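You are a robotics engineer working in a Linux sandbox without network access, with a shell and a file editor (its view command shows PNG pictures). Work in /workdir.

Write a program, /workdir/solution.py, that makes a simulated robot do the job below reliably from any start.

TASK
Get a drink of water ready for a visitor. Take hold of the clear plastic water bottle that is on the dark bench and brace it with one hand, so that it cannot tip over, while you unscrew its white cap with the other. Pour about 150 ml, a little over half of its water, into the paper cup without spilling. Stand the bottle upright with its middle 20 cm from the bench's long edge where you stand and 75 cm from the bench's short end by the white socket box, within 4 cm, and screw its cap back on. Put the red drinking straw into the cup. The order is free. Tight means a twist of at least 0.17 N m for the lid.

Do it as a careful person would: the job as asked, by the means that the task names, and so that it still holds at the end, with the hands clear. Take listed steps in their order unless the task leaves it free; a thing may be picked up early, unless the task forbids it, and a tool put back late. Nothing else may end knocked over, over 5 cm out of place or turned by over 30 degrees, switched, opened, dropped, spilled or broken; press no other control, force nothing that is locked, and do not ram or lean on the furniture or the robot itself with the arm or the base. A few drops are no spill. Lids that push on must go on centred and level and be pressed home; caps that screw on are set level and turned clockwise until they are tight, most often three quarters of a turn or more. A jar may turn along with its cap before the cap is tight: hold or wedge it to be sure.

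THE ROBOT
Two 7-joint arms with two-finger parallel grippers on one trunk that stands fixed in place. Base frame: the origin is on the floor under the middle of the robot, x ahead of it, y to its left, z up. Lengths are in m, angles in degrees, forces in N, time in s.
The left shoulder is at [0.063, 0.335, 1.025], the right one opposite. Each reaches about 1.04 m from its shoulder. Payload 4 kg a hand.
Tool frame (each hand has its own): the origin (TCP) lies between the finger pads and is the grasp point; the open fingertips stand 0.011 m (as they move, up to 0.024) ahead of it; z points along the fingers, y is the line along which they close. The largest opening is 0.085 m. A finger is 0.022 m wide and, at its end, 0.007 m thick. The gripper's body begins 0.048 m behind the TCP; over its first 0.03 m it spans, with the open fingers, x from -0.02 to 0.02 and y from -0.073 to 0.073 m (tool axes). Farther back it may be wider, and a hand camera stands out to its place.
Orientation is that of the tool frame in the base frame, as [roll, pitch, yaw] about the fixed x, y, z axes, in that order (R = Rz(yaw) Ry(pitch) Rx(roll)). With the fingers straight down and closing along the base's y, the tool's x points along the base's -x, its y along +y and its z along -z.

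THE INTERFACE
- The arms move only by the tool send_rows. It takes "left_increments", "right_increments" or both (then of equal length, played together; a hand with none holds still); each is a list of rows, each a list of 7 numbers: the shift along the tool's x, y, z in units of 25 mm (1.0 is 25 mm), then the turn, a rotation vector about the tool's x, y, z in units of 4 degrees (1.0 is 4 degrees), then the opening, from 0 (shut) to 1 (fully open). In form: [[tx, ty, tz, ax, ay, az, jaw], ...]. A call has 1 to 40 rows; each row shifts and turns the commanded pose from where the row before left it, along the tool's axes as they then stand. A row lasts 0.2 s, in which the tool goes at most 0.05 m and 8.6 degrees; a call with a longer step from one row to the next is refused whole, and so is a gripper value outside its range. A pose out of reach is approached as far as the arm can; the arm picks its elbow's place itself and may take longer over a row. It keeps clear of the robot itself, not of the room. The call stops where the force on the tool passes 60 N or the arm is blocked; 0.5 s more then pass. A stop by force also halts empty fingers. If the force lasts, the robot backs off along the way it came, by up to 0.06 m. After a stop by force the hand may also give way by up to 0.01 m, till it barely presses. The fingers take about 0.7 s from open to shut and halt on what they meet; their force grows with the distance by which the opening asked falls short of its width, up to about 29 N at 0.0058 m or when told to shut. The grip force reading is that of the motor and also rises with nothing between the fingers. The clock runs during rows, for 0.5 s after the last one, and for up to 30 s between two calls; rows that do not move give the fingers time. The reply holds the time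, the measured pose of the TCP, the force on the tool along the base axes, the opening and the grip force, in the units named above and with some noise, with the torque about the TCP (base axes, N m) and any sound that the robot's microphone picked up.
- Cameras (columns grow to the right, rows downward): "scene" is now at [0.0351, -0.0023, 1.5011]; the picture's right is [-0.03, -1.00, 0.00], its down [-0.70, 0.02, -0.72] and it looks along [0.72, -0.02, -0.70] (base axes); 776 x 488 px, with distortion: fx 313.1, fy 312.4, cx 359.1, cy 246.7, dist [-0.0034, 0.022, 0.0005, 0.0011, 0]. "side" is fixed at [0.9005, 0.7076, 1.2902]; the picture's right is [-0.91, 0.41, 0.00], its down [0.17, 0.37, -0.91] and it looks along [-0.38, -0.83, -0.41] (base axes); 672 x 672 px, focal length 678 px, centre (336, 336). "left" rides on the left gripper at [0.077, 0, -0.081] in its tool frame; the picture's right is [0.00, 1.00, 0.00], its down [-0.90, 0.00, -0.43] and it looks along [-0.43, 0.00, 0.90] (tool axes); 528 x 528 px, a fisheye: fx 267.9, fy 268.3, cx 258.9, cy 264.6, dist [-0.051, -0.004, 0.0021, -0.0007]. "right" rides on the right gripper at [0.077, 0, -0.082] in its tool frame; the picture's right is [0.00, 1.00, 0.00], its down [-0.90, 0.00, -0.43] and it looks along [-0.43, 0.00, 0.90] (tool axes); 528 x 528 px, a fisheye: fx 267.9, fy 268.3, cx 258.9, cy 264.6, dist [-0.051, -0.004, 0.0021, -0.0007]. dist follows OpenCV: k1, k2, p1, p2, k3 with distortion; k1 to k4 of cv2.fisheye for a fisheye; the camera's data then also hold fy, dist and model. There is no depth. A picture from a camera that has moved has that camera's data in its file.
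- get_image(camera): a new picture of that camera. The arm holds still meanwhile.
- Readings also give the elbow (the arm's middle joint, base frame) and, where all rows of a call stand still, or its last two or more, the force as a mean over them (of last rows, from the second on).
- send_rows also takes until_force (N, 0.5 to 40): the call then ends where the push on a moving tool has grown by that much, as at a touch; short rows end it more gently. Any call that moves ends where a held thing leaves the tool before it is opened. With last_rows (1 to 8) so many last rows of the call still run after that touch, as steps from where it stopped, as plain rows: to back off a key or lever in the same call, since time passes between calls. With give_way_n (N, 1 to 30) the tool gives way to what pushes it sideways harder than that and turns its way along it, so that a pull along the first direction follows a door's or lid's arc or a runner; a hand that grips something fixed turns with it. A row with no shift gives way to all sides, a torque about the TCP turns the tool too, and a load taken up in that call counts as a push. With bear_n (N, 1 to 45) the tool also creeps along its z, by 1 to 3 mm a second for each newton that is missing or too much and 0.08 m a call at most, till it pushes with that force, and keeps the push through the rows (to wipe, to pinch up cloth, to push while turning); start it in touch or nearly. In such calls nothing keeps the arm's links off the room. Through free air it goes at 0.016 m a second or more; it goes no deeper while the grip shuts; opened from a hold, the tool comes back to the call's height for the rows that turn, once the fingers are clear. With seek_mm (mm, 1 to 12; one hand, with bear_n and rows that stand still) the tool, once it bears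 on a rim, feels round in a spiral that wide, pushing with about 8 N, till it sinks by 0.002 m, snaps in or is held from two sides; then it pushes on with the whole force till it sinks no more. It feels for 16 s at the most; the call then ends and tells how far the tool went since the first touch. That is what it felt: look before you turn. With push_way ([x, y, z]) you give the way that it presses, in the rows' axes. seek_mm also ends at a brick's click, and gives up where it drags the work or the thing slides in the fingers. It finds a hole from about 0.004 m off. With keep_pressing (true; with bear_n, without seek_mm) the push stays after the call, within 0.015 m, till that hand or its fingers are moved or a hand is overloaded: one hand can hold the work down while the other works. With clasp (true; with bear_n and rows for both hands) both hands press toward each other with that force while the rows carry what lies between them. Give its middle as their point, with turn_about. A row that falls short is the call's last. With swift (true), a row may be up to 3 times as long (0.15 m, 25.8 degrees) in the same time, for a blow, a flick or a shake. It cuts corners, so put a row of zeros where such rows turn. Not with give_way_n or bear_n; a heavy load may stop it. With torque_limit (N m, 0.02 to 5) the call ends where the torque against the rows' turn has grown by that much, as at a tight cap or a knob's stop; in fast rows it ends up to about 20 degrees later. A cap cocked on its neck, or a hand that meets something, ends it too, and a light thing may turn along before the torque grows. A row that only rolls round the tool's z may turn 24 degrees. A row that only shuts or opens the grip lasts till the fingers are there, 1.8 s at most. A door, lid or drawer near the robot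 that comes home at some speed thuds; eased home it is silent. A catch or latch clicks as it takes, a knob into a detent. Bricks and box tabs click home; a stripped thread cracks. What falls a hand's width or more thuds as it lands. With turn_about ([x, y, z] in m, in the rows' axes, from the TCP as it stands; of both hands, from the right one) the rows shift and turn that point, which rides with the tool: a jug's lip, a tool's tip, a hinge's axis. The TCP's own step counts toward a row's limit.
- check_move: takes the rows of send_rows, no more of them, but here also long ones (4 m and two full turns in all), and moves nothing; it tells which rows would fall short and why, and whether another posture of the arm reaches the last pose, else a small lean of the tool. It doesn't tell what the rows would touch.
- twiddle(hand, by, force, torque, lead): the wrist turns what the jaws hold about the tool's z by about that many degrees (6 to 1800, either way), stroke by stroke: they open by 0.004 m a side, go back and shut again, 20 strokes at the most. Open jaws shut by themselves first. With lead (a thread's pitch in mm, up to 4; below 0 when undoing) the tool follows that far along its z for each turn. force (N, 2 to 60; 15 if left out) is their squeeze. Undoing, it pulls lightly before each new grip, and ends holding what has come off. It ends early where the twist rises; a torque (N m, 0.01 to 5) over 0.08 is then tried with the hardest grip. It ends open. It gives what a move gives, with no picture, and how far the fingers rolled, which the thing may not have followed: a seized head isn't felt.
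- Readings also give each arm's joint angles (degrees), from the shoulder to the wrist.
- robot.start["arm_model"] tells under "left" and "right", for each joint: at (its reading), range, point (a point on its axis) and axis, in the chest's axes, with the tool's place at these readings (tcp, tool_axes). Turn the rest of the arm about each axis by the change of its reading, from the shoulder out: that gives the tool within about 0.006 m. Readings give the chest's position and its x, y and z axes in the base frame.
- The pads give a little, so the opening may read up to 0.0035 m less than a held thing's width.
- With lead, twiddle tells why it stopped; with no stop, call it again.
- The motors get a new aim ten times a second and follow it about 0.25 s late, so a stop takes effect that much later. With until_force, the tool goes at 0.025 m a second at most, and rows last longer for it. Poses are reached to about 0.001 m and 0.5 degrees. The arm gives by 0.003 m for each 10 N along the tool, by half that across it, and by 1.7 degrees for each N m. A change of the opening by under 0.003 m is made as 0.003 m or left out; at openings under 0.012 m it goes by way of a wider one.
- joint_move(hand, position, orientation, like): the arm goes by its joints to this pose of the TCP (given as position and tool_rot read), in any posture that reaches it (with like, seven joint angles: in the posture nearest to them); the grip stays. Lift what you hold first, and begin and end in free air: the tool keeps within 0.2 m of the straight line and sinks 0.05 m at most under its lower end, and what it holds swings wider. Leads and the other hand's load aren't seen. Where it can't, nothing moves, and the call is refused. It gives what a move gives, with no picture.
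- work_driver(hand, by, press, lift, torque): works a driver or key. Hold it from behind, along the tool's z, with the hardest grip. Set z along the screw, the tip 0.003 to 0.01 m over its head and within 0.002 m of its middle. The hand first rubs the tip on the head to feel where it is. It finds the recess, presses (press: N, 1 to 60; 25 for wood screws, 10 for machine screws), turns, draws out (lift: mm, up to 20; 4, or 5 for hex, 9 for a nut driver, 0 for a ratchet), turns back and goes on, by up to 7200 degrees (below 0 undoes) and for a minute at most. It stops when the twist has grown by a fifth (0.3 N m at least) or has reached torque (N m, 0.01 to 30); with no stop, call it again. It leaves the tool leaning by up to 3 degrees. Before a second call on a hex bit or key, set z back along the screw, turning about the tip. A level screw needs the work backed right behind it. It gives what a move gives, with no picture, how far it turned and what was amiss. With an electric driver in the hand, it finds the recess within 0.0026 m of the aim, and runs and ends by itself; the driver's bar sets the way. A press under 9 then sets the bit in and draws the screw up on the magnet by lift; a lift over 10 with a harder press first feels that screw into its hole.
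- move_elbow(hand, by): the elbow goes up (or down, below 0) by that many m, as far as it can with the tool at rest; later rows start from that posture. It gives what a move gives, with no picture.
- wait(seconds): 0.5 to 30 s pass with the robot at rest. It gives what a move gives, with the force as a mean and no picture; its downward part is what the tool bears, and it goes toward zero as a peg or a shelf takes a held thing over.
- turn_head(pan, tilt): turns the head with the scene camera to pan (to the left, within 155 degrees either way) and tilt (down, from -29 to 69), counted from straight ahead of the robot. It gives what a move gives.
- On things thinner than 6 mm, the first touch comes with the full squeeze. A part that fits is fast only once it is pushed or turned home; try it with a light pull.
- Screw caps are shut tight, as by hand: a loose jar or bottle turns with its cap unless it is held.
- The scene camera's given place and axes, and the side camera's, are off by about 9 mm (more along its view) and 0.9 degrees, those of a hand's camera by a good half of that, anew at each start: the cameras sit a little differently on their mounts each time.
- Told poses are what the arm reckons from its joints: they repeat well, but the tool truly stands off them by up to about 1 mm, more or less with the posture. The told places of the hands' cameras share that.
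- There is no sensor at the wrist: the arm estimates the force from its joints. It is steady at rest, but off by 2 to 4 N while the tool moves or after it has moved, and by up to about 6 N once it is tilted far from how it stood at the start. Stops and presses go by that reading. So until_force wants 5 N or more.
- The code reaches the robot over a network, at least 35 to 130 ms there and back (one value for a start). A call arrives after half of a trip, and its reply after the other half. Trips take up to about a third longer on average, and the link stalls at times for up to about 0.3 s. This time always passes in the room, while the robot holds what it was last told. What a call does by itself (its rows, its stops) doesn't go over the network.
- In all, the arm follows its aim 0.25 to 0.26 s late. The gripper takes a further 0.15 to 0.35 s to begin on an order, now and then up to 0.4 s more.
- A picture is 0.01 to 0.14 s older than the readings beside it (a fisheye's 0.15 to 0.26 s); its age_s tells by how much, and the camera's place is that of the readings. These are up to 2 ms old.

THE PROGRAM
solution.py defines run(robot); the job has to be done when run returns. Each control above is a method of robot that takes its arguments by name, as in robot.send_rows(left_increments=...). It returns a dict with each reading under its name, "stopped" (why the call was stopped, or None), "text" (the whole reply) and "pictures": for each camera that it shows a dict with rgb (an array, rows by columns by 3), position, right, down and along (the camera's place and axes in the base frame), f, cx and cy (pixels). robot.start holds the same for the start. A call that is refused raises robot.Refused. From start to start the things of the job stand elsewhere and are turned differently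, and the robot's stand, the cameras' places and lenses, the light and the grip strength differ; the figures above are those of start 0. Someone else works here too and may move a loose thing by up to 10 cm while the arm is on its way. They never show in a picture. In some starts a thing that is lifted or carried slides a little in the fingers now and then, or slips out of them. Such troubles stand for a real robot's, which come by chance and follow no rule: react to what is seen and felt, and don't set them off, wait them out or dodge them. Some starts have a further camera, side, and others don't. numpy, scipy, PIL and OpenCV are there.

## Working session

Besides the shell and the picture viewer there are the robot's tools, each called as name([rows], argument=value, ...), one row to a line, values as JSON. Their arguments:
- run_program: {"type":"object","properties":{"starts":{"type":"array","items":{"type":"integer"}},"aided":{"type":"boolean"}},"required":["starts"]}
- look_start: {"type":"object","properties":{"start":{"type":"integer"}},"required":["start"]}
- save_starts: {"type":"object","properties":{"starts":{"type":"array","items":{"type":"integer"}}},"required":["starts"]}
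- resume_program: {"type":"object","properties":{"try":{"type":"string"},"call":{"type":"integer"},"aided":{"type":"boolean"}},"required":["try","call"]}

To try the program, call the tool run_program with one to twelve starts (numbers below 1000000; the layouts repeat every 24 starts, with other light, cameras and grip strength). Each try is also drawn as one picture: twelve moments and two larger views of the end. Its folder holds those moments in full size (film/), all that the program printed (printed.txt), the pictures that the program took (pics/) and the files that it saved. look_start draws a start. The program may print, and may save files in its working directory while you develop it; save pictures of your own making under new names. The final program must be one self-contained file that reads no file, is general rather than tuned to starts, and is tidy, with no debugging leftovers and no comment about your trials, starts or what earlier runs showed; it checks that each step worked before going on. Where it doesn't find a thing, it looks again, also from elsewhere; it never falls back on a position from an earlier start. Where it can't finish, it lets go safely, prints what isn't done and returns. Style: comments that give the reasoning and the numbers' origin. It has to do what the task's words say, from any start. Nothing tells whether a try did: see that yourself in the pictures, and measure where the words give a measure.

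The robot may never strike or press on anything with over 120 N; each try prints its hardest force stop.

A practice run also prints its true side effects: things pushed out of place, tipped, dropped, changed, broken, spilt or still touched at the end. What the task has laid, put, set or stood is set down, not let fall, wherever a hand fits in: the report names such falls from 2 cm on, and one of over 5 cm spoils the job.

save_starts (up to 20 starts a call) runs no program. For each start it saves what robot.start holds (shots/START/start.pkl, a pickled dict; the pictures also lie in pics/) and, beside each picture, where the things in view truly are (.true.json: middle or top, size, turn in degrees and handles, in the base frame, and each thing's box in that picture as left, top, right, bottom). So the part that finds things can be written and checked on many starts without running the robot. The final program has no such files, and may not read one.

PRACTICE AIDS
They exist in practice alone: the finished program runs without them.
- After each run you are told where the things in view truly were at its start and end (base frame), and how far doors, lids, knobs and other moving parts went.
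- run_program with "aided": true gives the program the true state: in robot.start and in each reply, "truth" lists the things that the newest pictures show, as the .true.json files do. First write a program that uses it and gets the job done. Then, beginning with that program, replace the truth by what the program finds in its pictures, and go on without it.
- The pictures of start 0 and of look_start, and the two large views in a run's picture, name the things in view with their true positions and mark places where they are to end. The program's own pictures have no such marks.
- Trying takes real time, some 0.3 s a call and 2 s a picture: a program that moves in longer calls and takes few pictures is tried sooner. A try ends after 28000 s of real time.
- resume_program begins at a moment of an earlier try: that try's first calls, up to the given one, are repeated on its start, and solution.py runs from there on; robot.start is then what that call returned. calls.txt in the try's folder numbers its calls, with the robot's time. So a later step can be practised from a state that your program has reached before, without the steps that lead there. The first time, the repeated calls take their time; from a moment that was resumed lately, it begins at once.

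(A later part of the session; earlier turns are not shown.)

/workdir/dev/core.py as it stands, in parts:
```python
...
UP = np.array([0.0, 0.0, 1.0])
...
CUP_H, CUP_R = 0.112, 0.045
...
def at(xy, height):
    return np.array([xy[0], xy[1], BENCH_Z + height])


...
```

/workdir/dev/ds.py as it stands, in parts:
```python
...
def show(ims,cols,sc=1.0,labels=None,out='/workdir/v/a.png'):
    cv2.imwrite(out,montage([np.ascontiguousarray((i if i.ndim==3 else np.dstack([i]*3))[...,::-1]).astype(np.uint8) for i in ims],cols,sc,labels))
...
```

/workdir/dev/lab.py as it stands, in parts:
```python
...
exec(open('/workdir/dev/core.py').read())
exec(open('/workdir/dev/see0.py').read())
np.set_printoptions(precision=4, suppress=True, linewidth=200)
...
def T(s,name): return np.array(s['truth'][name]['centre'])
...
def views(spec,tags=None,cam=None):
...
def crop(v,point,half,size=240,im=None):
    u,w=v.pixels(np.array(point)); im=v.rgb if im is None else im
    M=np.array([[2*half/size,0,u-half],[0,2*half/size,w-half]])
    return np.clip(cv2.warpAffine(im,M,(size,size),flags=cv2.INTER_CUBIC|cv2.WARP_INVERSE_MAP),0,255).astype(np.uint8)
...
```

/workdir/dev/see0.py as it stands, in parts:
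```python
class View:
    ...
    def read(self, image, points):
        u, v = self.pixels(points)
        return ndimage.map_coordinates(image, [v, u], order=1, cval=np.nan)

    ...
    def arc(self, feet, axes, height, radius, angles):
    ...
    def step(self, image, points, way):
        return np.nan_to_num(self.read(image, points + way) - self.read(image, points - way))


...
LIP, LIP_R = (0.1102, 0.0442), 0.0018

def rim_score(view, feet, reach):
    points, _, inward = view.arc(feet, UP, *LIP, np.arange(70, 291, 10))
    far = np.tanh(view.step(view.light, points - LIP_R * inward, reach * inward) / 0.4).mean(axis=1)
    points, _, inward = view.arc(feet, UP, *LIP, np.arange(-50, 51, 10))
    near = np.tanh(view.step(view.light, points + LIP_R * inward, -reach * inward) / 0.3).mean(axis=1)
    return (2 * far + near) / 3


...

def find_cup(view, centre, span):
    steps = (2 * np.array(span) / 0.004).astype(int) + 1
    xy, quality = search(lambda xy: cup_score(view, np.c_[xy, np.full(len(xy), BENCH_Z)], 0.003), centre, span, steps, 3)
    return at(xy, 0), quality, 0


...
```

```bash
cd /workdir; cat > dev/t13.py <<'E'
exec(open('/workdir/dev/lab.py').read())
R=[]
for s,v in views('14','cupfar cupnear tilt45'):
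    tr=T(s,'paper cup')[:2]; xy,q,f=find_cup(v,tr,(0.012,0.012)); R.append((q,s['id']+' '+s['tag'][-4:]+' %.2f'%q,crop(v,at(tr,0.08),110,240)))
R=sorted([r for r in R if 'lt45' not in r[1]],key=lambda r:r[0])[:9]+[r for r in R if 'lt45' in r[1]][:3]
show([r[2] for r in R],6,1,[r[1] for r in R])
E
python3 dev/t13.py
```

```text
(no output)
```

View /workdir/v/a.png

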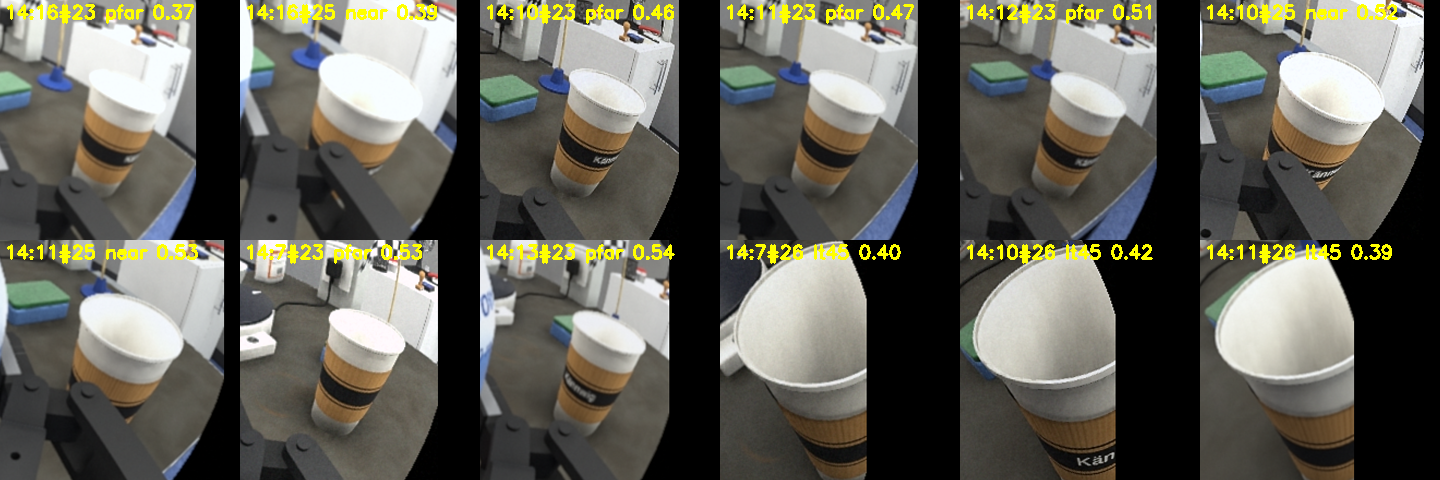

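```bash
cd /workdir; cat > dev/t14.py <<'E'
exec(open('/workdir/dev/lab.py').read())
C=list(views('14','cupfar cupnear tilt45','right'))+list(views('9,14','near tilt75','right'))
hs=np.arange(0.045,0.1,0.0005)
for name,f in (('blue',lambda v:v.blue),('light',lambda v:v.light)):
    out=np.zeros(len(hs))
    for s,v in C:
        for i,h in enumerate(hs):
            P,_,up=v.arc(at(T(s,'paper cup'),0)[None],UP,h,0.0315+0.113*h,np.linspace(-50,50,9)); out[i]+=v.step(f(v),P,0.002*up).mean()
    out/=len(C); pk=[i for i in range(1,len(hs)-1) if abs(out[i])>0.05 and abs(out[i])>=abs(out[i-1:i+2]).max()]
    print(name,[(round(hs[i],4),round(out[i],2)) for i in pk])
E
python3 dev/t14.py
python3 - <<'E'
s=open('/workdir/dev/see0.py').read()
a=s.index("def rim_score"); b=s.index("def find_cup")
s=s[:a]+'''def far_rim(view, feet, reach):
    points, _, inward = view.arc(feet, UP, *LIP, np.arange(70, 291, 10))
    return np.tanh(view.step(view.light, points - LIP_R * inward, reach * inward) / 0.4).mean(axis=1)


def rim_score(view, feet, reach):
    points, _, inward = view.arc(feet, UP, *LIP, np.arange(-50, 51, 10))
    near = np.tanh(view.step(view.light, points + LIP_R * inward, -reach * inward) / 0.3).mean(axis=1)
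    return (2 * far_rim(view, feet, reach) + near) / 3


def cup_score(view, feet, reach):
    points, _, up = view.arc(feet, UP, 0.091, 0.0418, np.linspace(-70, 70, 9))
    sleeve = np.tanh(view.step(view.blue, points, reach * up) / 0.25).mean(axis=1)
    points, _, up = view.arc(feet, UP, 0.069, 0.039, np.linspace(-60, 60, 9))
    stripe = np.tanh(view.step(view.light - view.blue, points, reach * up) / 0.6).mean(axis=1)
    mouth = view.arc(feet, UP, CUP_H, 0.028, np.arange(0, 360, 45))[0]
    white = view.read(view.light - np.abs(view.blue) - np.median(view.light), mouth)
    white = np.tanh(np.nan_to_num(white) / 0.5).mean(axis=1)
    return np.maximum(white, 0) * (2 * far_rim(view, feet, reach) + 2 * sleeve + stripe) / 5


'''+s[b:]
open('/workdir/dev/see0.py','w').write(s)
E
python3 dev/t9.py
```

```text
blue [(np.float64(0.0515), np.float64(0.14)), (np.float64(0.067), np.float64(-0.22)), (np.float64(0.0915), np.float64(0.26))]
light [(np.float64(0.05), np.float64(-0.28)), (np.float64(0.0605), np.float64(-0.07)), (np.float64(0.0675), np.float64(0.29)), (np.float64(0.073), np.float64(0.23)), (np.float64(0.092), np.float64(0.27))]
9:7#0 survey left [ 0.9131 -0.3222] [ 0.891 -0.303] 0.53
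14:7#0 survey left [ 0.914  -0.3236] [ 0.891 -0.303] 0.54
14:14#0 survey left [ 0.8162 -0.2831] [ 0.818 -0.266] 0.52
('survey', 'left') 16 med [6.4 1.1] sd [10.1  5. ] max [29.4  9.3] q 0.52 0.62 false 0.31 0.25
('survey', 'right') 16 med [2.2 1.3] sd [2.4 2.4] max [6.7 4.5] q 0.51 0.61 false 0.28 0.22
('tilt45', 'right') 15 med [2.9 1.1] sd [1.9 2.7] max [8.6 5.9] q 0.25 0.27 false 0.27 0.21
('tilt75', 'right') 15 med [ 2.7 -2.7] sd [1.6 1.7] max [7.1 3.9] q 0.46 0.55 false 0.27 0.21
('tilt89', 'right') 15 med [ 2.1 -1.7] sd [1.2 2.4] max [4.7 4.7] q 0.21 0.38 false 0.2 0.17
('tilt94', 'right') 15 med [ 2.  -0.8] sd [1.2 2.1] max [5.4 5.2] q 0.22 0.32 false 0.19 0.16
('poured', 'right') 15 med [ 2.1 -1.7] sd [1.5 1.3] max [6.4 4.5] q 0.38 0.51 false 0.26 0.19
('cupfar', 'right') 8 med [0.  0.9] sd [2.4 1.5] max [4.1 2.7] q 0.48 0.68 false 0.19 0.18
('cupnear', 'right') 8 med [ 2.8 -0.1] sd [1.4 1.1] max [3.3 2.4] q 0.52 0.76 false 0.36 0.22
('strawsurvey', 'right') 7 med [2.5 3. ] sd [2.5 3.4] max [6.4 6.3] q 0.55 0.62 false 0.09 0.03
0.29974997960604155
```

```bash
cd /workdir && ls && wc -l dev/*.py && cat dev/core.py
```

```text
crop.py
dev
mont.py
pics
runs
shots
solution.py
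start0
summ.py
v
   56 dev/base.py
  175 dev/core.py
   26 dev/ds.py
   31 dev/e1.py
   16 dev/e2.py
   31 dev/e3.py
   26 dev/e4.py
    9 dev/grips.py
   40 dev/kin.py
   41 dev/lab.py
   27 dev/log.py
  192 dev/proto.py
  166 dev/see0.py
   10 dev/t1.py
   26 dev/t10.py
    8 dev/t11.py
   17 dev/t12.py
    6 dev/t13.py
   10 dev/t14.py
   24 dev/t2.py
   13 dev/t3.py
   14 dev/t4.py
   33 dev/t5.py
   35 dev/t6.py
   13 dev/t7.py
   11 dev/t8.py
   17 dev/t9.py
   21 dev/troubles.py
  172 dev/x_straw.py
 1266 total
import itertools

import cv2
import numpy as np
from scipy import ndimage, optimize
from scipy.spatial.transform import Rotation

UP = np.array([0.0, 0.0, 1.0])
BENCH_Z = 0.79
FULL_OPEN = 0.085

BOTTLE_PROFILE = np.array([(0.0, 0.032), (0.128, 0.032), (0.150, 0.025), (0.180, 0.0145), (0.188, 0.0165), (0.201, 0.0135)])
BOTTLE_H, BOTTLE_R = 0.201, 0.032
CAP_TOP, CAP_H, CAP_R = 0.204, 0.012, 0.016
CUP_H, CUP_R = 0.112, 0.045
STRAW_L, STRAW_R = 0.225, 0.0035
GRIP_H = 0.095

SHOULDER = {'left': np.array([0.06, 0.33, 1.025]), 'right': np.array([0.06, -0.33, 1.025])}
UPPER_ARM, FOREARM, HAND = 0.4208, 0.3143, 0.3093


class Failure(Exception):
    """A step could not be done."""


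def unit(v):
    v = np.asarray(v, float)
    return v / np.linalg.norm(v, axis=-1, keepdims=True)


def turn(axis, degrees):
    return Rotation.from_rotvec(unit(axis) * np.radians(degrees)).as_matrix()


def heading(yaw):
    return np.array([np.cos(np.radians(yaw)), np.sin(np.radians(yaw)), 0.0])


def bearing(v):
    return float(np.degrees(np.arctan2(v[1], v[0])))


def at(xy, height):
    return np.array([xy[0], xy[1], BENCH_Z + height])


def aim(yaw, dip=0.0):
    level = np.column_stack([UP, np.cross(heading(yaw), UP), heading(yaw)])
    return level @ turn([0, 1, 0], -dip)


def between(a, b, step=0.02, angle=5.0):
    w = Rotation.from_matrix(a[1].T @ b[1]).as_rotvec()
    n = int(np.ceil(max(np.linalg.norm(b[0] - a[0]) / step, np.degrees(np.linalg.norm(w)) / angle, 1)))
    return [(a[0] + (b[0] - a[0]) * k / n, a[1] @ Rotation.from_rotvec(w * k / n).as_matrix())
            for k in range(1, n + 1)]


def fill_in(way, **size):
    return [way[0]] + [pose for a, b in zip(way, way[1:]) for pose in between(a, b, **size)]


def posture(hand, pose, wrist=0):
    p, R = pose
    to_wrist = p - HAND * R[:, 2] - SHOULDER[hand]
    span = np.linalg.norm(to_wrist)
    d = np.clip(span, 0.15, UPPER_ARM + FOREARM - 1e-6)
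    bend = np.degrees(np.arccos((d * d - UPPER_ARM ** 2 - FOREARM ** 2) / (2 * UPPER_ARM * FOREARM)))
    lift = np.degrees(np.arccos(to_wrist[2] / span) - np.arccos((d * d + UPPER_ARM ** 2 - FOREARM ** 2) / (2 * UPPER_ARM * d)))
    swing = bearing(to_wrist)
    plane = turn(UP, swing)
    left_over = (plane @ turn([0, 1, 0], lift + bend)).T @ R @ np.diag([-1.0, -1.0, 1.0])
    z = left_over[:, 2]
    roll = np.degrees(np.arctan(z[1] / (z[0] or 1e-9)))
    if wrist * (z @ heading(roll)) < 0:
        roll -= 180 * np.sign(roll)
    pitch = np.degrees(np.arctan2(z @ heading(roll), z[2]))
    spin = bearing(((turn(UP, roll) @ turn([0, 1, 0], pitch)).T @ left_over)[:, 0])
    s = 1 if hand == 'left' else -1
    joints = [-s * swing, lift, 0.0, bend, s * roll, pitch, s * spin]
    elbow = SHOULDER[hand] + UPPER_ARM * (plane @ turn([0, 1, 0], lift))[:, 2]
    slack = min(UPPER_ARM + FOREARM - 0.003 - span, 0.002 * min(143 - bend, 116 - abs(pitch), 170 - abs(spin)))
    return [float(j) for j in joints], elbow, slack


def hand_balls(width):
    y = width / 2 + 0.005
    balls = [(0, s * y, z, 0.012) for s in (-1, 1) for z in (0.008, -0.012)]
    balls += [(0, s * (y + 0.052) / 2, -0.032, 0.018) for s in (-1, 1)]
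    balls += [(0, s * 0.052, z, 0.022) for s in (-1, 1) for z in (-0.055, -0.08)]
    balls += [(0, 0, z, 0.042) for z in (-0.09, -0.115, -0.14)]
    balls += [(0, 0, z, 0.049) for z in np.arange(-0.17, -0.33, -0.025)]
    balls += [(0.088, 0, -0.087, 0.024), (-0.042, 0, -0.095, 0.028)]
    balls += [(0.065, y, -0.148, 0.026) for y in (-0.028, 0.028)]
    return np.array(balls)


def bottle_balls():
    heights = np.arange(0.012, BOTTLE_H, 0.012)
    return np.array([(h - GRIP_H, 0, 0, np.interp(h, *BOTTLE_PROFILE.T)) for h in heights])


def clearance(way, balls, posts):
    centres = np.concatenate([p + balls[:, :3] @ R.T for p, R in way])
    radii = np.tile(balls[:, 3], len(way))
    least = 1.0
    for xy, radius, height in posts:
        out = np.maximum(np.linalg.norm(centres[:, :2] - xy, axis=1) - radius, 0)
        over = np.maximum(centres[:, 2] - BENCH_Z - height, 0)
        least = min(least, (np.hypot(out, over) - radii).min())
    return least


def slack(hand, way):
    return min(posture(hand, pose)[2] for pose in way)


class Rig:
    def __init__(self, robot):
        self.robot = robot
        self.now = robot.start
        self.opening = {hand: FULL_OPEN for hand in SHOULDER}

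    def call(self, name, **arguments):
        reply = getattr(self.robot, name)(**arguments)
        if 'left_position' in reply:
            self.now = reply
        LOG(self, name, arguments, reply)
        return reply

    def pose(self, hand):
        rotation = Rotation.from_euler('xyz', self.now[hand + '_tool_rot'], degrees=True)
        return np.array(self.now[hand + '_position']), rotation.as_matrix()

    def width(self, hand):
        return self.now[hand + '_grip_width']

    def squeeze(self, hand):
        return self.now[hand + '_grasp_force']

    def send(self, hand, rows, **options):
        jaw = self.opening[hand] / FULL_OPEN
        rows = [[float(v) for v in row] + [jaw] for row in rows]
        return self.call('send_rows', **{hand + '_increments': rows}, **options)

    def move(self, hand, *way, step=0.025, angle=6.0, **options):
        poses = fill_in([self.pose(hand), *way], step=step, angle=angle)
        rows = [np.r_[a[1].T @ (b[0] - a[0]) / 0.025, Rotation.from_matrix(a[1].T @ b[1]).as_rotvec(degrees=True) / 4]
                for a, b in zip(poses, poses[1:])]
        for part in np.array_split(rows, -(-len(rows) // 40)):
            stopped = self.send(hand, part, **options)['stopped']
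            if stopped:
                return stopped

    def shift(self, hand, by, **options):
        p, R = self.pose(hand)
        return self.move(hand, (p + by, R), **options)

    def swing(self, hand, pose, wrist=0):
        self.call('joint_move', hand=hand, position=pose[0].tolist(), like=posture(hand, pose, wrist)[0],
                  orientation=Rotation.from_matrix(pose[1]).as_euler('xyz', degrees=True).tolist())

    def raise_elbow(self, hand):
        top = posture(hand, self.pose(hand))[1]
        elbow = np.array(self.now[hand + '_elbow'])
        if np.linalg.norm(top - elbow) > 0.08:
            self.call('move_elbow', hand=hand, by=float(top[2] - elbow[2] + 0.01))

    def grip(self, hand, opening):
        self.opening[hand] = opening
        self.send(hand, [np.zeros(6)])

    def picture(self, camera):
        return self.call('get_image', camera=camera)['pictures'][camera]
```

```bash
cd /workdir && cat dev/proto.py dev/log.py
```

```text
HOLD = 0.053
def true(name): return np.array(TRUTH[name]['centre'])
class Job:
    def __init__(self, robot):
        self.rig = Rig(robot)
    def look(self, cam, tag):
        TAG[0] = tag
        return self.rig.picture(cam)
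    def posts(self, bottle=False):
        return [(self.cup, CUP_R, CUP_H)] + ([(self.bottle, BOTTLE_R, CAP_TOP)] if bottle else [])
    def upd(self):
        self.bottle, self.cup = true('water bottle')[:2], true('paper cup')[:2]
    def survey(self):
        r = self.rig
        r.swing('left', (np.array([0.52, 0.33, 1.2]), aim(-10, 45)))
        r.swing('right', (np.array([0.52, -0.22, 1.2]), aim(10, 45)))
        self.look('left', 'survey'); self.look('right', 'survey'); self.look('scene', 'survey')
        self.upd()
        top = TRUTH['demo bench']['top']
        self.edge, self.end = top[0] - 0.37, top[1] - 0.68
        self.station = np.array([self.edge + (0.036 if self.edge > 0.65 else 0.06), 0.36])
    def plan_grasp(self):
        radial = bearing(at(self.bottle, 0) - SHOULDER['right']); best = None
        for dip in (0, 15, 30):
            for yaw in radial + np.arange(-50, 51, 5):
                grasp = (at(self.bottle, GRIP_H), aim(yaw))
                near = (grasp[0] - 0.1 * heading(yaw), aim(yaw, dip))
                high = (near[0] + 0.22 * UP - 0.04 * heading(yaw), aim(yaw, 0))
                way = fill_in([high, near, grasp], step=0.03, angle=10)
                room, sl = clearance(way, hand_balls(FULL_OPEN), self.posts()), slack('right', way)
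                score = min(room, 0.035) + min(sl, 0.02) - 1e-4 * abs(yaw - radial) - 3e-4 * dip
                if room > 0.008 and sl > 0 and (best is None or score > best[0]): best = score, high, near, grasp, room, sl, yaw, dip
        note('grasp plan', best[4:]); return best[1:4]
    def take_bottle(self):
        r = self.rig
        high, near, grasp = self.plan_grasp()
        r.swing('right', high, -1); self.look('right', 'high'); self.upd()
        high, near, grasp = self.plan_grasp()
        r.move('right', high, ((high[0] + near[0]) / 2, aim(bearing(grasp[1][:, 2]), 0))); self.look('right', 'mid'); self.upd()
        high, near, grasp = self.plan_grasp()
        r.move('right', near); self.look('right', 'near'); self.upd()
        high, near, grasp = self.plan_grasp()
        r.move('right', near, grasp, step=0.015); self.look('right', 'around')
        r.grip('right', HOLD); self.look('right', 'held')
    def carry(self, goal, yaw):
        r = self.rig; p, R = r.pose('right')
        balls = np.vstack([hand_balls(0.057), bottle_balls()])
        for lift in (0.035, 0.06, 0.08, 0.11, 0.14):
            way = [(at(p, GRIP_H + lift), R), (at(goal, GRIP_H + lift), aim(yaw))]
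            if clearance(fill_in(way), balls, self.posts()) > 0.012: break
        note('carry lift', lift)
        if way[0][0][2] - p[2] > 0.005:
            r.move('right', way[0], step=0.01); self.look('right', 'lifted')
        r.move('right', way[1], step=0.02); r.raise_elbow('right')
        if lift > 0.035: r.move('right', (at(goal, GRIP_H + 0.035), aim(yaw)), step=0.015)
        self.look('right', 'carried'); note('joints', r.now['right_joint angles'])
    def set_down(self):
        r = self.rig; p, R = r.pose('right')
        r.move('right', (at(p, GRIP_H - 0.004), R), step=0.004, until_force=6)
        self.look('right', 'down')
        r.grip('right', FULL_OPEN); self.look('right', 'released'); self.upd()
    def regrip(self):
        r = self.rig; p, R = r.pose('right')
        r.move('right', (at(self.bottle, GRIP_H), aim(bearing(R[:, 2]))), step=0.01)
        r.grip('right', HOLD); self.look('right', 'regripped'); self.upd()
    def sight(self, tag):
        r = self.rig
        for yaw in (-90, 90):
            r.move('left', (at(self.bottle, CAP_TOP + 0.035) - 0.035 * heading(yaw), aim(yaw * 0.99, 90)), angle=8)
            self.look('left', tag)
        self.upd()
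    def unscrew(self):
        r = self.rig
        r.move('left', (at(self.bottle, CAP_TOP + 0.07) - [0.06, 0, 0], aim(0, 90))); self.look('left', 'capfar')
        r.opening['left'] = 0.05
        self.sight('cap')
        cap = true('lid')
        r.move('left', (at(cap, CAP_TOP + 0.03), aim(0, 90)), angle=8)
        r.move('left', (at(cap, CAP_TOP + 0.01), aim(0, 90)), step=0.008); self.look('left', 'oncap')
        reply = r.call('twiddle', hand='left', by=-900, force=20, torque=1.0, lead=-3); note(reply['stopped'], [k for k in reply if not k.startswith(('left', 'right'))])
        r.opening['left'] = 0.0
        self.look('left', 'capoff'); self.look('right', 'capoff')
        p, R = r.pose('left')
        r.move('left', (at(p, CAP_TOP + 0.033), R), step=0.006)
        yaw = bearing(R[:, 0])
        r.move('left', (at(p, CAP_TOP + 0.04) + [-0.02, 0.08, 0], aim(yaw / 2, 90)), (at(p, CAP_TOP + 0.04) + [-0.02, 0.1, 0], aim(0, 90)), angle=8)
        self.look('left', 'parked'); self.look('right', 'open')
    def pour_pose(self, yaw, tilt):
        roll = np.interp(tilt, (45, 75), (0, 25))
        R = turn(heading(yaw), tilt) @ aim(yaw) @ turn([1, 0, 0], -roll)
        ahead = heading(yaw - 90)
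        back = np.interp(tilt, (0, 45, 70), (0.16, 0.05, -0.002))
        t = np.radians(tilt)
        mouth = at(self.cup, CUP_H) - back * ahead
        h = np.linspace(0, BOTTLE_H, 60); rad = np.interp(h, *BOTTLE_PROFILE.T)
        along = -back + (h - BOTTLE_H) * np.sin(t) + rad * np.cos(t)
        height = (h - BOTTLE_H) * np.cos(t) - rad * np.sin(t)
        rise = 0.03 - CUP_H - height.min() + 0.005
        over = along > -CUP_R - 0.012
        if over.any(): rise = max(rise, 0.008 - height[over].min())
        return mouth + rise * UP - (BOTTLE_H - GRIP_H) * R[:, 0], R
    def pour(self):
        r = self.rig
        yaw = max(5, bearing(at(self.cup, 0) - SHOULDER['right']) + 8)
        p, R = self.pour_pose(yaw, 0)
        self.carry(p[:2] + 0.08 * heading(yaw + 90)[:2], yaw - 25); self.look('right', 'cupfar'); self.upd()
        p, R = self.pour_pose(yaw, 0)
        self.carry(p[:2], yaw - 20); self.look('right', 'cupnear'); self.upd()
        r.move('right', *[self.pour_pose(yaw, t) for t in (0, 15, 30, 45)], angle=3, step=0.012); self.look('right', 'tilt45'); self.upd()
        r.move('right', *[self.pour_pose(yaw, t) for t in (55, 65, 70, 75)], angle=2, step=0.008); self.look('right', 'tilt75'); self.upd()
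        for t in (82, 85, 87, 89, 91, 92.5, 94):
            r.move('right', self.pour_pose(yaw, t), angle=0.7, step=0.005)
            r.call('wait', seconds=2.0); self.look('right', 'tilt%d' % t)
        r.move('right', self.pour_pose(yaw, 78), angle=2, step=0.008)
        r.call('wait', seconds=1.5); self.look('right', 'poured')
        r.move('right', *[self.pour_pose(yaw, t) for t in (70, 65, 55, 45, 30, 15, 0)], angle=3, step=0.012)
    def screw_on(self):
        r = self.rig
        self.sight('neck')
        p, R = r.pose('left'); off = R.T @ (true('lid') - p)
        R = aim(0, 90); xy = self.bottle - (R @ off)[:2]
        r.move('left', (at(xy, CAP_TOP + 0.03), R), angle=8); self.look('left', 'overneck')
        r.move('left', (at(xy, CAP_TOP + 0.006), R), step=0.003, until_force=5); self.look('left', 'onneck'); self.look('right', 'onneck')
        reply = r.call('twiddle', hand='left', by=720, force=20, torque=0.3, lead=3); note(reply['stopped'])
        r.opening['left'] = 0.05
        self.look('right', 'tight'); self.look('left', 'tight')
        p, R = r.pose('left')
        r.move('left', (at(p, CAP_TOP + 0.035), R), step=0.01)
        r.move('left', (np.array([0.6, 0.45, 1.1]), aim(0, 80)))
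    def straw(self):
        r = self.rig; best = None
        mid = true('drinking straw'); d = heading(TRUTH['drinking straw']['yaw'] + 90)
        for hand, sign, lean, tilt in itertools.product(SHOULDER, (1, -1), (15, 25), (0, 6, -6, 12, -12)):
            e = sign * d
            R = turn(e, tilt) @ aim(bearing(-e), 90 + lean)
            along = R.T @ e
            grip = at(mid - (0.165 - STRAW_L / 2) * e, STRAW_R)
            corner = np.array([0.011, 0, 0.0235])
            p = at(grip, 0) - R @ corner
            way = fill_in([(p + 0.07 * UP - 0.04 * heading(0), R), (p, R)], step=0.03)
            room, sl = clearance(way, hand_balls(0.025), self.posts(True)), slack(hand, way)
            if room < 0.008 or sl < 0: continue
            tip = R.T @ (grip + 0.165 * e - p)
            radial = bearing(at(self.cup, 0) - SHOULDER[hand])
            for yaw, slant in itertools.product(radial + np.array([0, -15, 15]), (-20, -10, 0, 10, 20, 25)):
                R2 = aim(yaw, lean - slant)
                p2 = at(self.cup, 0.014) + 0.0008 * slant * heading(yaw) - R2 @ tip
                p1 = p2 - 0.125 * (R2 @ along)
                way2 = fill_in([(p1, R2), (p2, R2)], step=0.04)
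                room2, sl2 = clearance(way2, hand_balls(0.025), self.posts(True)), slack(hand, way2)
                score = min(room, room2, 0.025) + min(sl, 0.02) + min(sl2, 0.02) - 4e-4 * abs(tilt) - 2e-4 * lean - 1e-4 * abs(slant) - 1e-4 * abs(yaw - radial)
                if room2 > 0.005 and sl2 > 0 and (best is None or score > best[0]):
                    best = score, hand, (p, R), (p1, R2), (p2, R2), (hand, sign, lean, tilt, yaw, slant, room, room2, sl, sl2)
        _, hand, pick, over, inside, info = best; note('straw plan', info)
        other = 'left' if hand == 'right' else 'right'
        r.opening[hand] = 0.025
        high = (pick[0] + 0.3 * UP - 0.12 * heading(0), pick[1])
        r.swing(hand, high); r.grip(hand, 0.025); self.look(hand, 'strawhigh')
        r.move(hand, (pick[0] + 0.07 * UP - 0.04 * heading(0), pick[1])); self.look(hand, 'strawnear')
        r.move(hand, (pick[0] + 0.012 * UP, pick[1]), step=0.015); self.look(hand, 'strawat')
        r.move(hand, (pick[0] - 0.006 * UP, pick[1]), step=0.003, until_force=6)
        r.shift(hand, 0.0015 * UP)
        for w in (0.0058, 0.0055, 0.0052):
            r.grip(hand, w)
            if r.squeeze(hand) > 0.9: break
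            r.grip(hand, 0.014)
        self.look(hand, 'strawgrip')
        r.shift(hand, 0.03 * UP - 0.02 * heading(0), step=0.01); self.look(hand, 'strawlift')
        r.move(hand, high); self.look(hand, 'strawup'); self.look(other, 'strawup')
        r.move(hand, (over[0] + 0.03 * UP, over[1])); r.raise_elbow(hand); self.look(hand, 'strawover'); self.look(other, 'strawover')
        r.move(hand, over, inside, step=0.015); self.look(hand, 'strawin'); self.look(other, 'strawin')
        r.grip(hand, 0.04); self.look(hand, 'strawfree')
        r.shift(hand, -0.07 * inside[1][:, 2] + 0.02 * UP, step=0.015)
        r.shift(hand, 0.1 * UP - 0.03 * inside[1][:, 2]); self.look(hand, 'strawdone'); self.look(other, 'strawdone')
def run(robot):
    job = Job(robot); r = job.rig
    try:
        job.survey(); job.take_bottle()
        yaw = bearing(at(job.station, 0) - SHOULDER['right'])
        job.carry(job.station, yaw); job.set_down(); job.regrip()
        job.unscrew(); job.pour()
        job.carry(job.station, yaw); job.set_down(); job.regrip()
        job.screw_on()
        goal = np.array([job.edge + 0.2, job.end + 0.75]); yaw = bearing(at(goal, 0) - SHOULDER['right'])
        job.carry(goal, yaw); job.set_down()
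        r.shift('right', -0.1 * heading(yaw), step=0.015); job.look('right', 'backed')
        r.move('right', (r.pose('right')[0] + 0.25 * UP, aim(yaw, 15))); job.look('right', 'placed')
        spot = np.array([0.5, -0.55, 1.2]); r.swing('right', (spot, aim(bearing(at(job.cup, 0) - spot) + 15, 30)))
        job.look('left', 'strawsurvey'); job.look('right', 'strawsurvey'); job.upd()
        job.straw()
    finally:
        SAVE()
import pickle, json
np.set_printoptions(precision=4, suppress=True, linewidth=200)
TRUTH = {}
SHOTS = []
TAG = ['']
LOGF = open('log.txt', 'w')
def note(*a):
    print(*a, file=LOGF, flush=True)
def LOG(rig, name, arguments, reply):
    if name == 'get_image':
        cam = arguments['camera']
        fresh = {}
        for t in reply.get('truth', []):
            if t['name'] in ('water bottle', 'paper cup', 'lid', 'drinking straw', 'demo bench'):
                if t['name'] == 'water bottle' and t['centre'][1] < -0.55: continue
                TRUTH[t['name']] = fresh[t['name']] = t
        pic = dict(reply['pictures'][cam])
        pic['rgb'] = cv2.imencode('.png', pic['rgb'][..., ::-1])[1].tobytes()
        SHOTS.append(dict(tag=TAG[0], cam=cam, pic=pic, truth=dict(TRUTH), fresh=list(fresh), now={k: v for k, v in rig.now.items() if k not in ('pictures', 'truth', 'text')}))
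        short = ' '.join('%s%s/%s/%s' % (k[-3:], v['centre'], v['yaw'], v['tilt']) for k, v in fresh.items() if 'centre' in v)
        note('   pic', len(SHOTS) - 1, cam, TAG[0], short)
        return
    hand = arguments.get('hand') or ('left' if 'left_increments' in arguments else 'right')
    extra = [l for l in reply['text'].split('\n') if not l.startswith(('t:', 'left_', 'right_', 'chest', 'head', 'left joints', 'right joints'))]
    note('  ', '%.1f' % reply['t'], name[:7], hand[0], reply[hand + '_position'], 'q', [round(q) for q in reply[hand + '_joint angles']], 'F', reply[hand + '_contact_force'], 'w', reply[hand + '_grip_width'], reply[hand + '_grasp_force'], ' | '.join(extra)[:260])
def SAVE():
    pickle.dump(SHOTS, open('shots.pkl', 'wb'))
```

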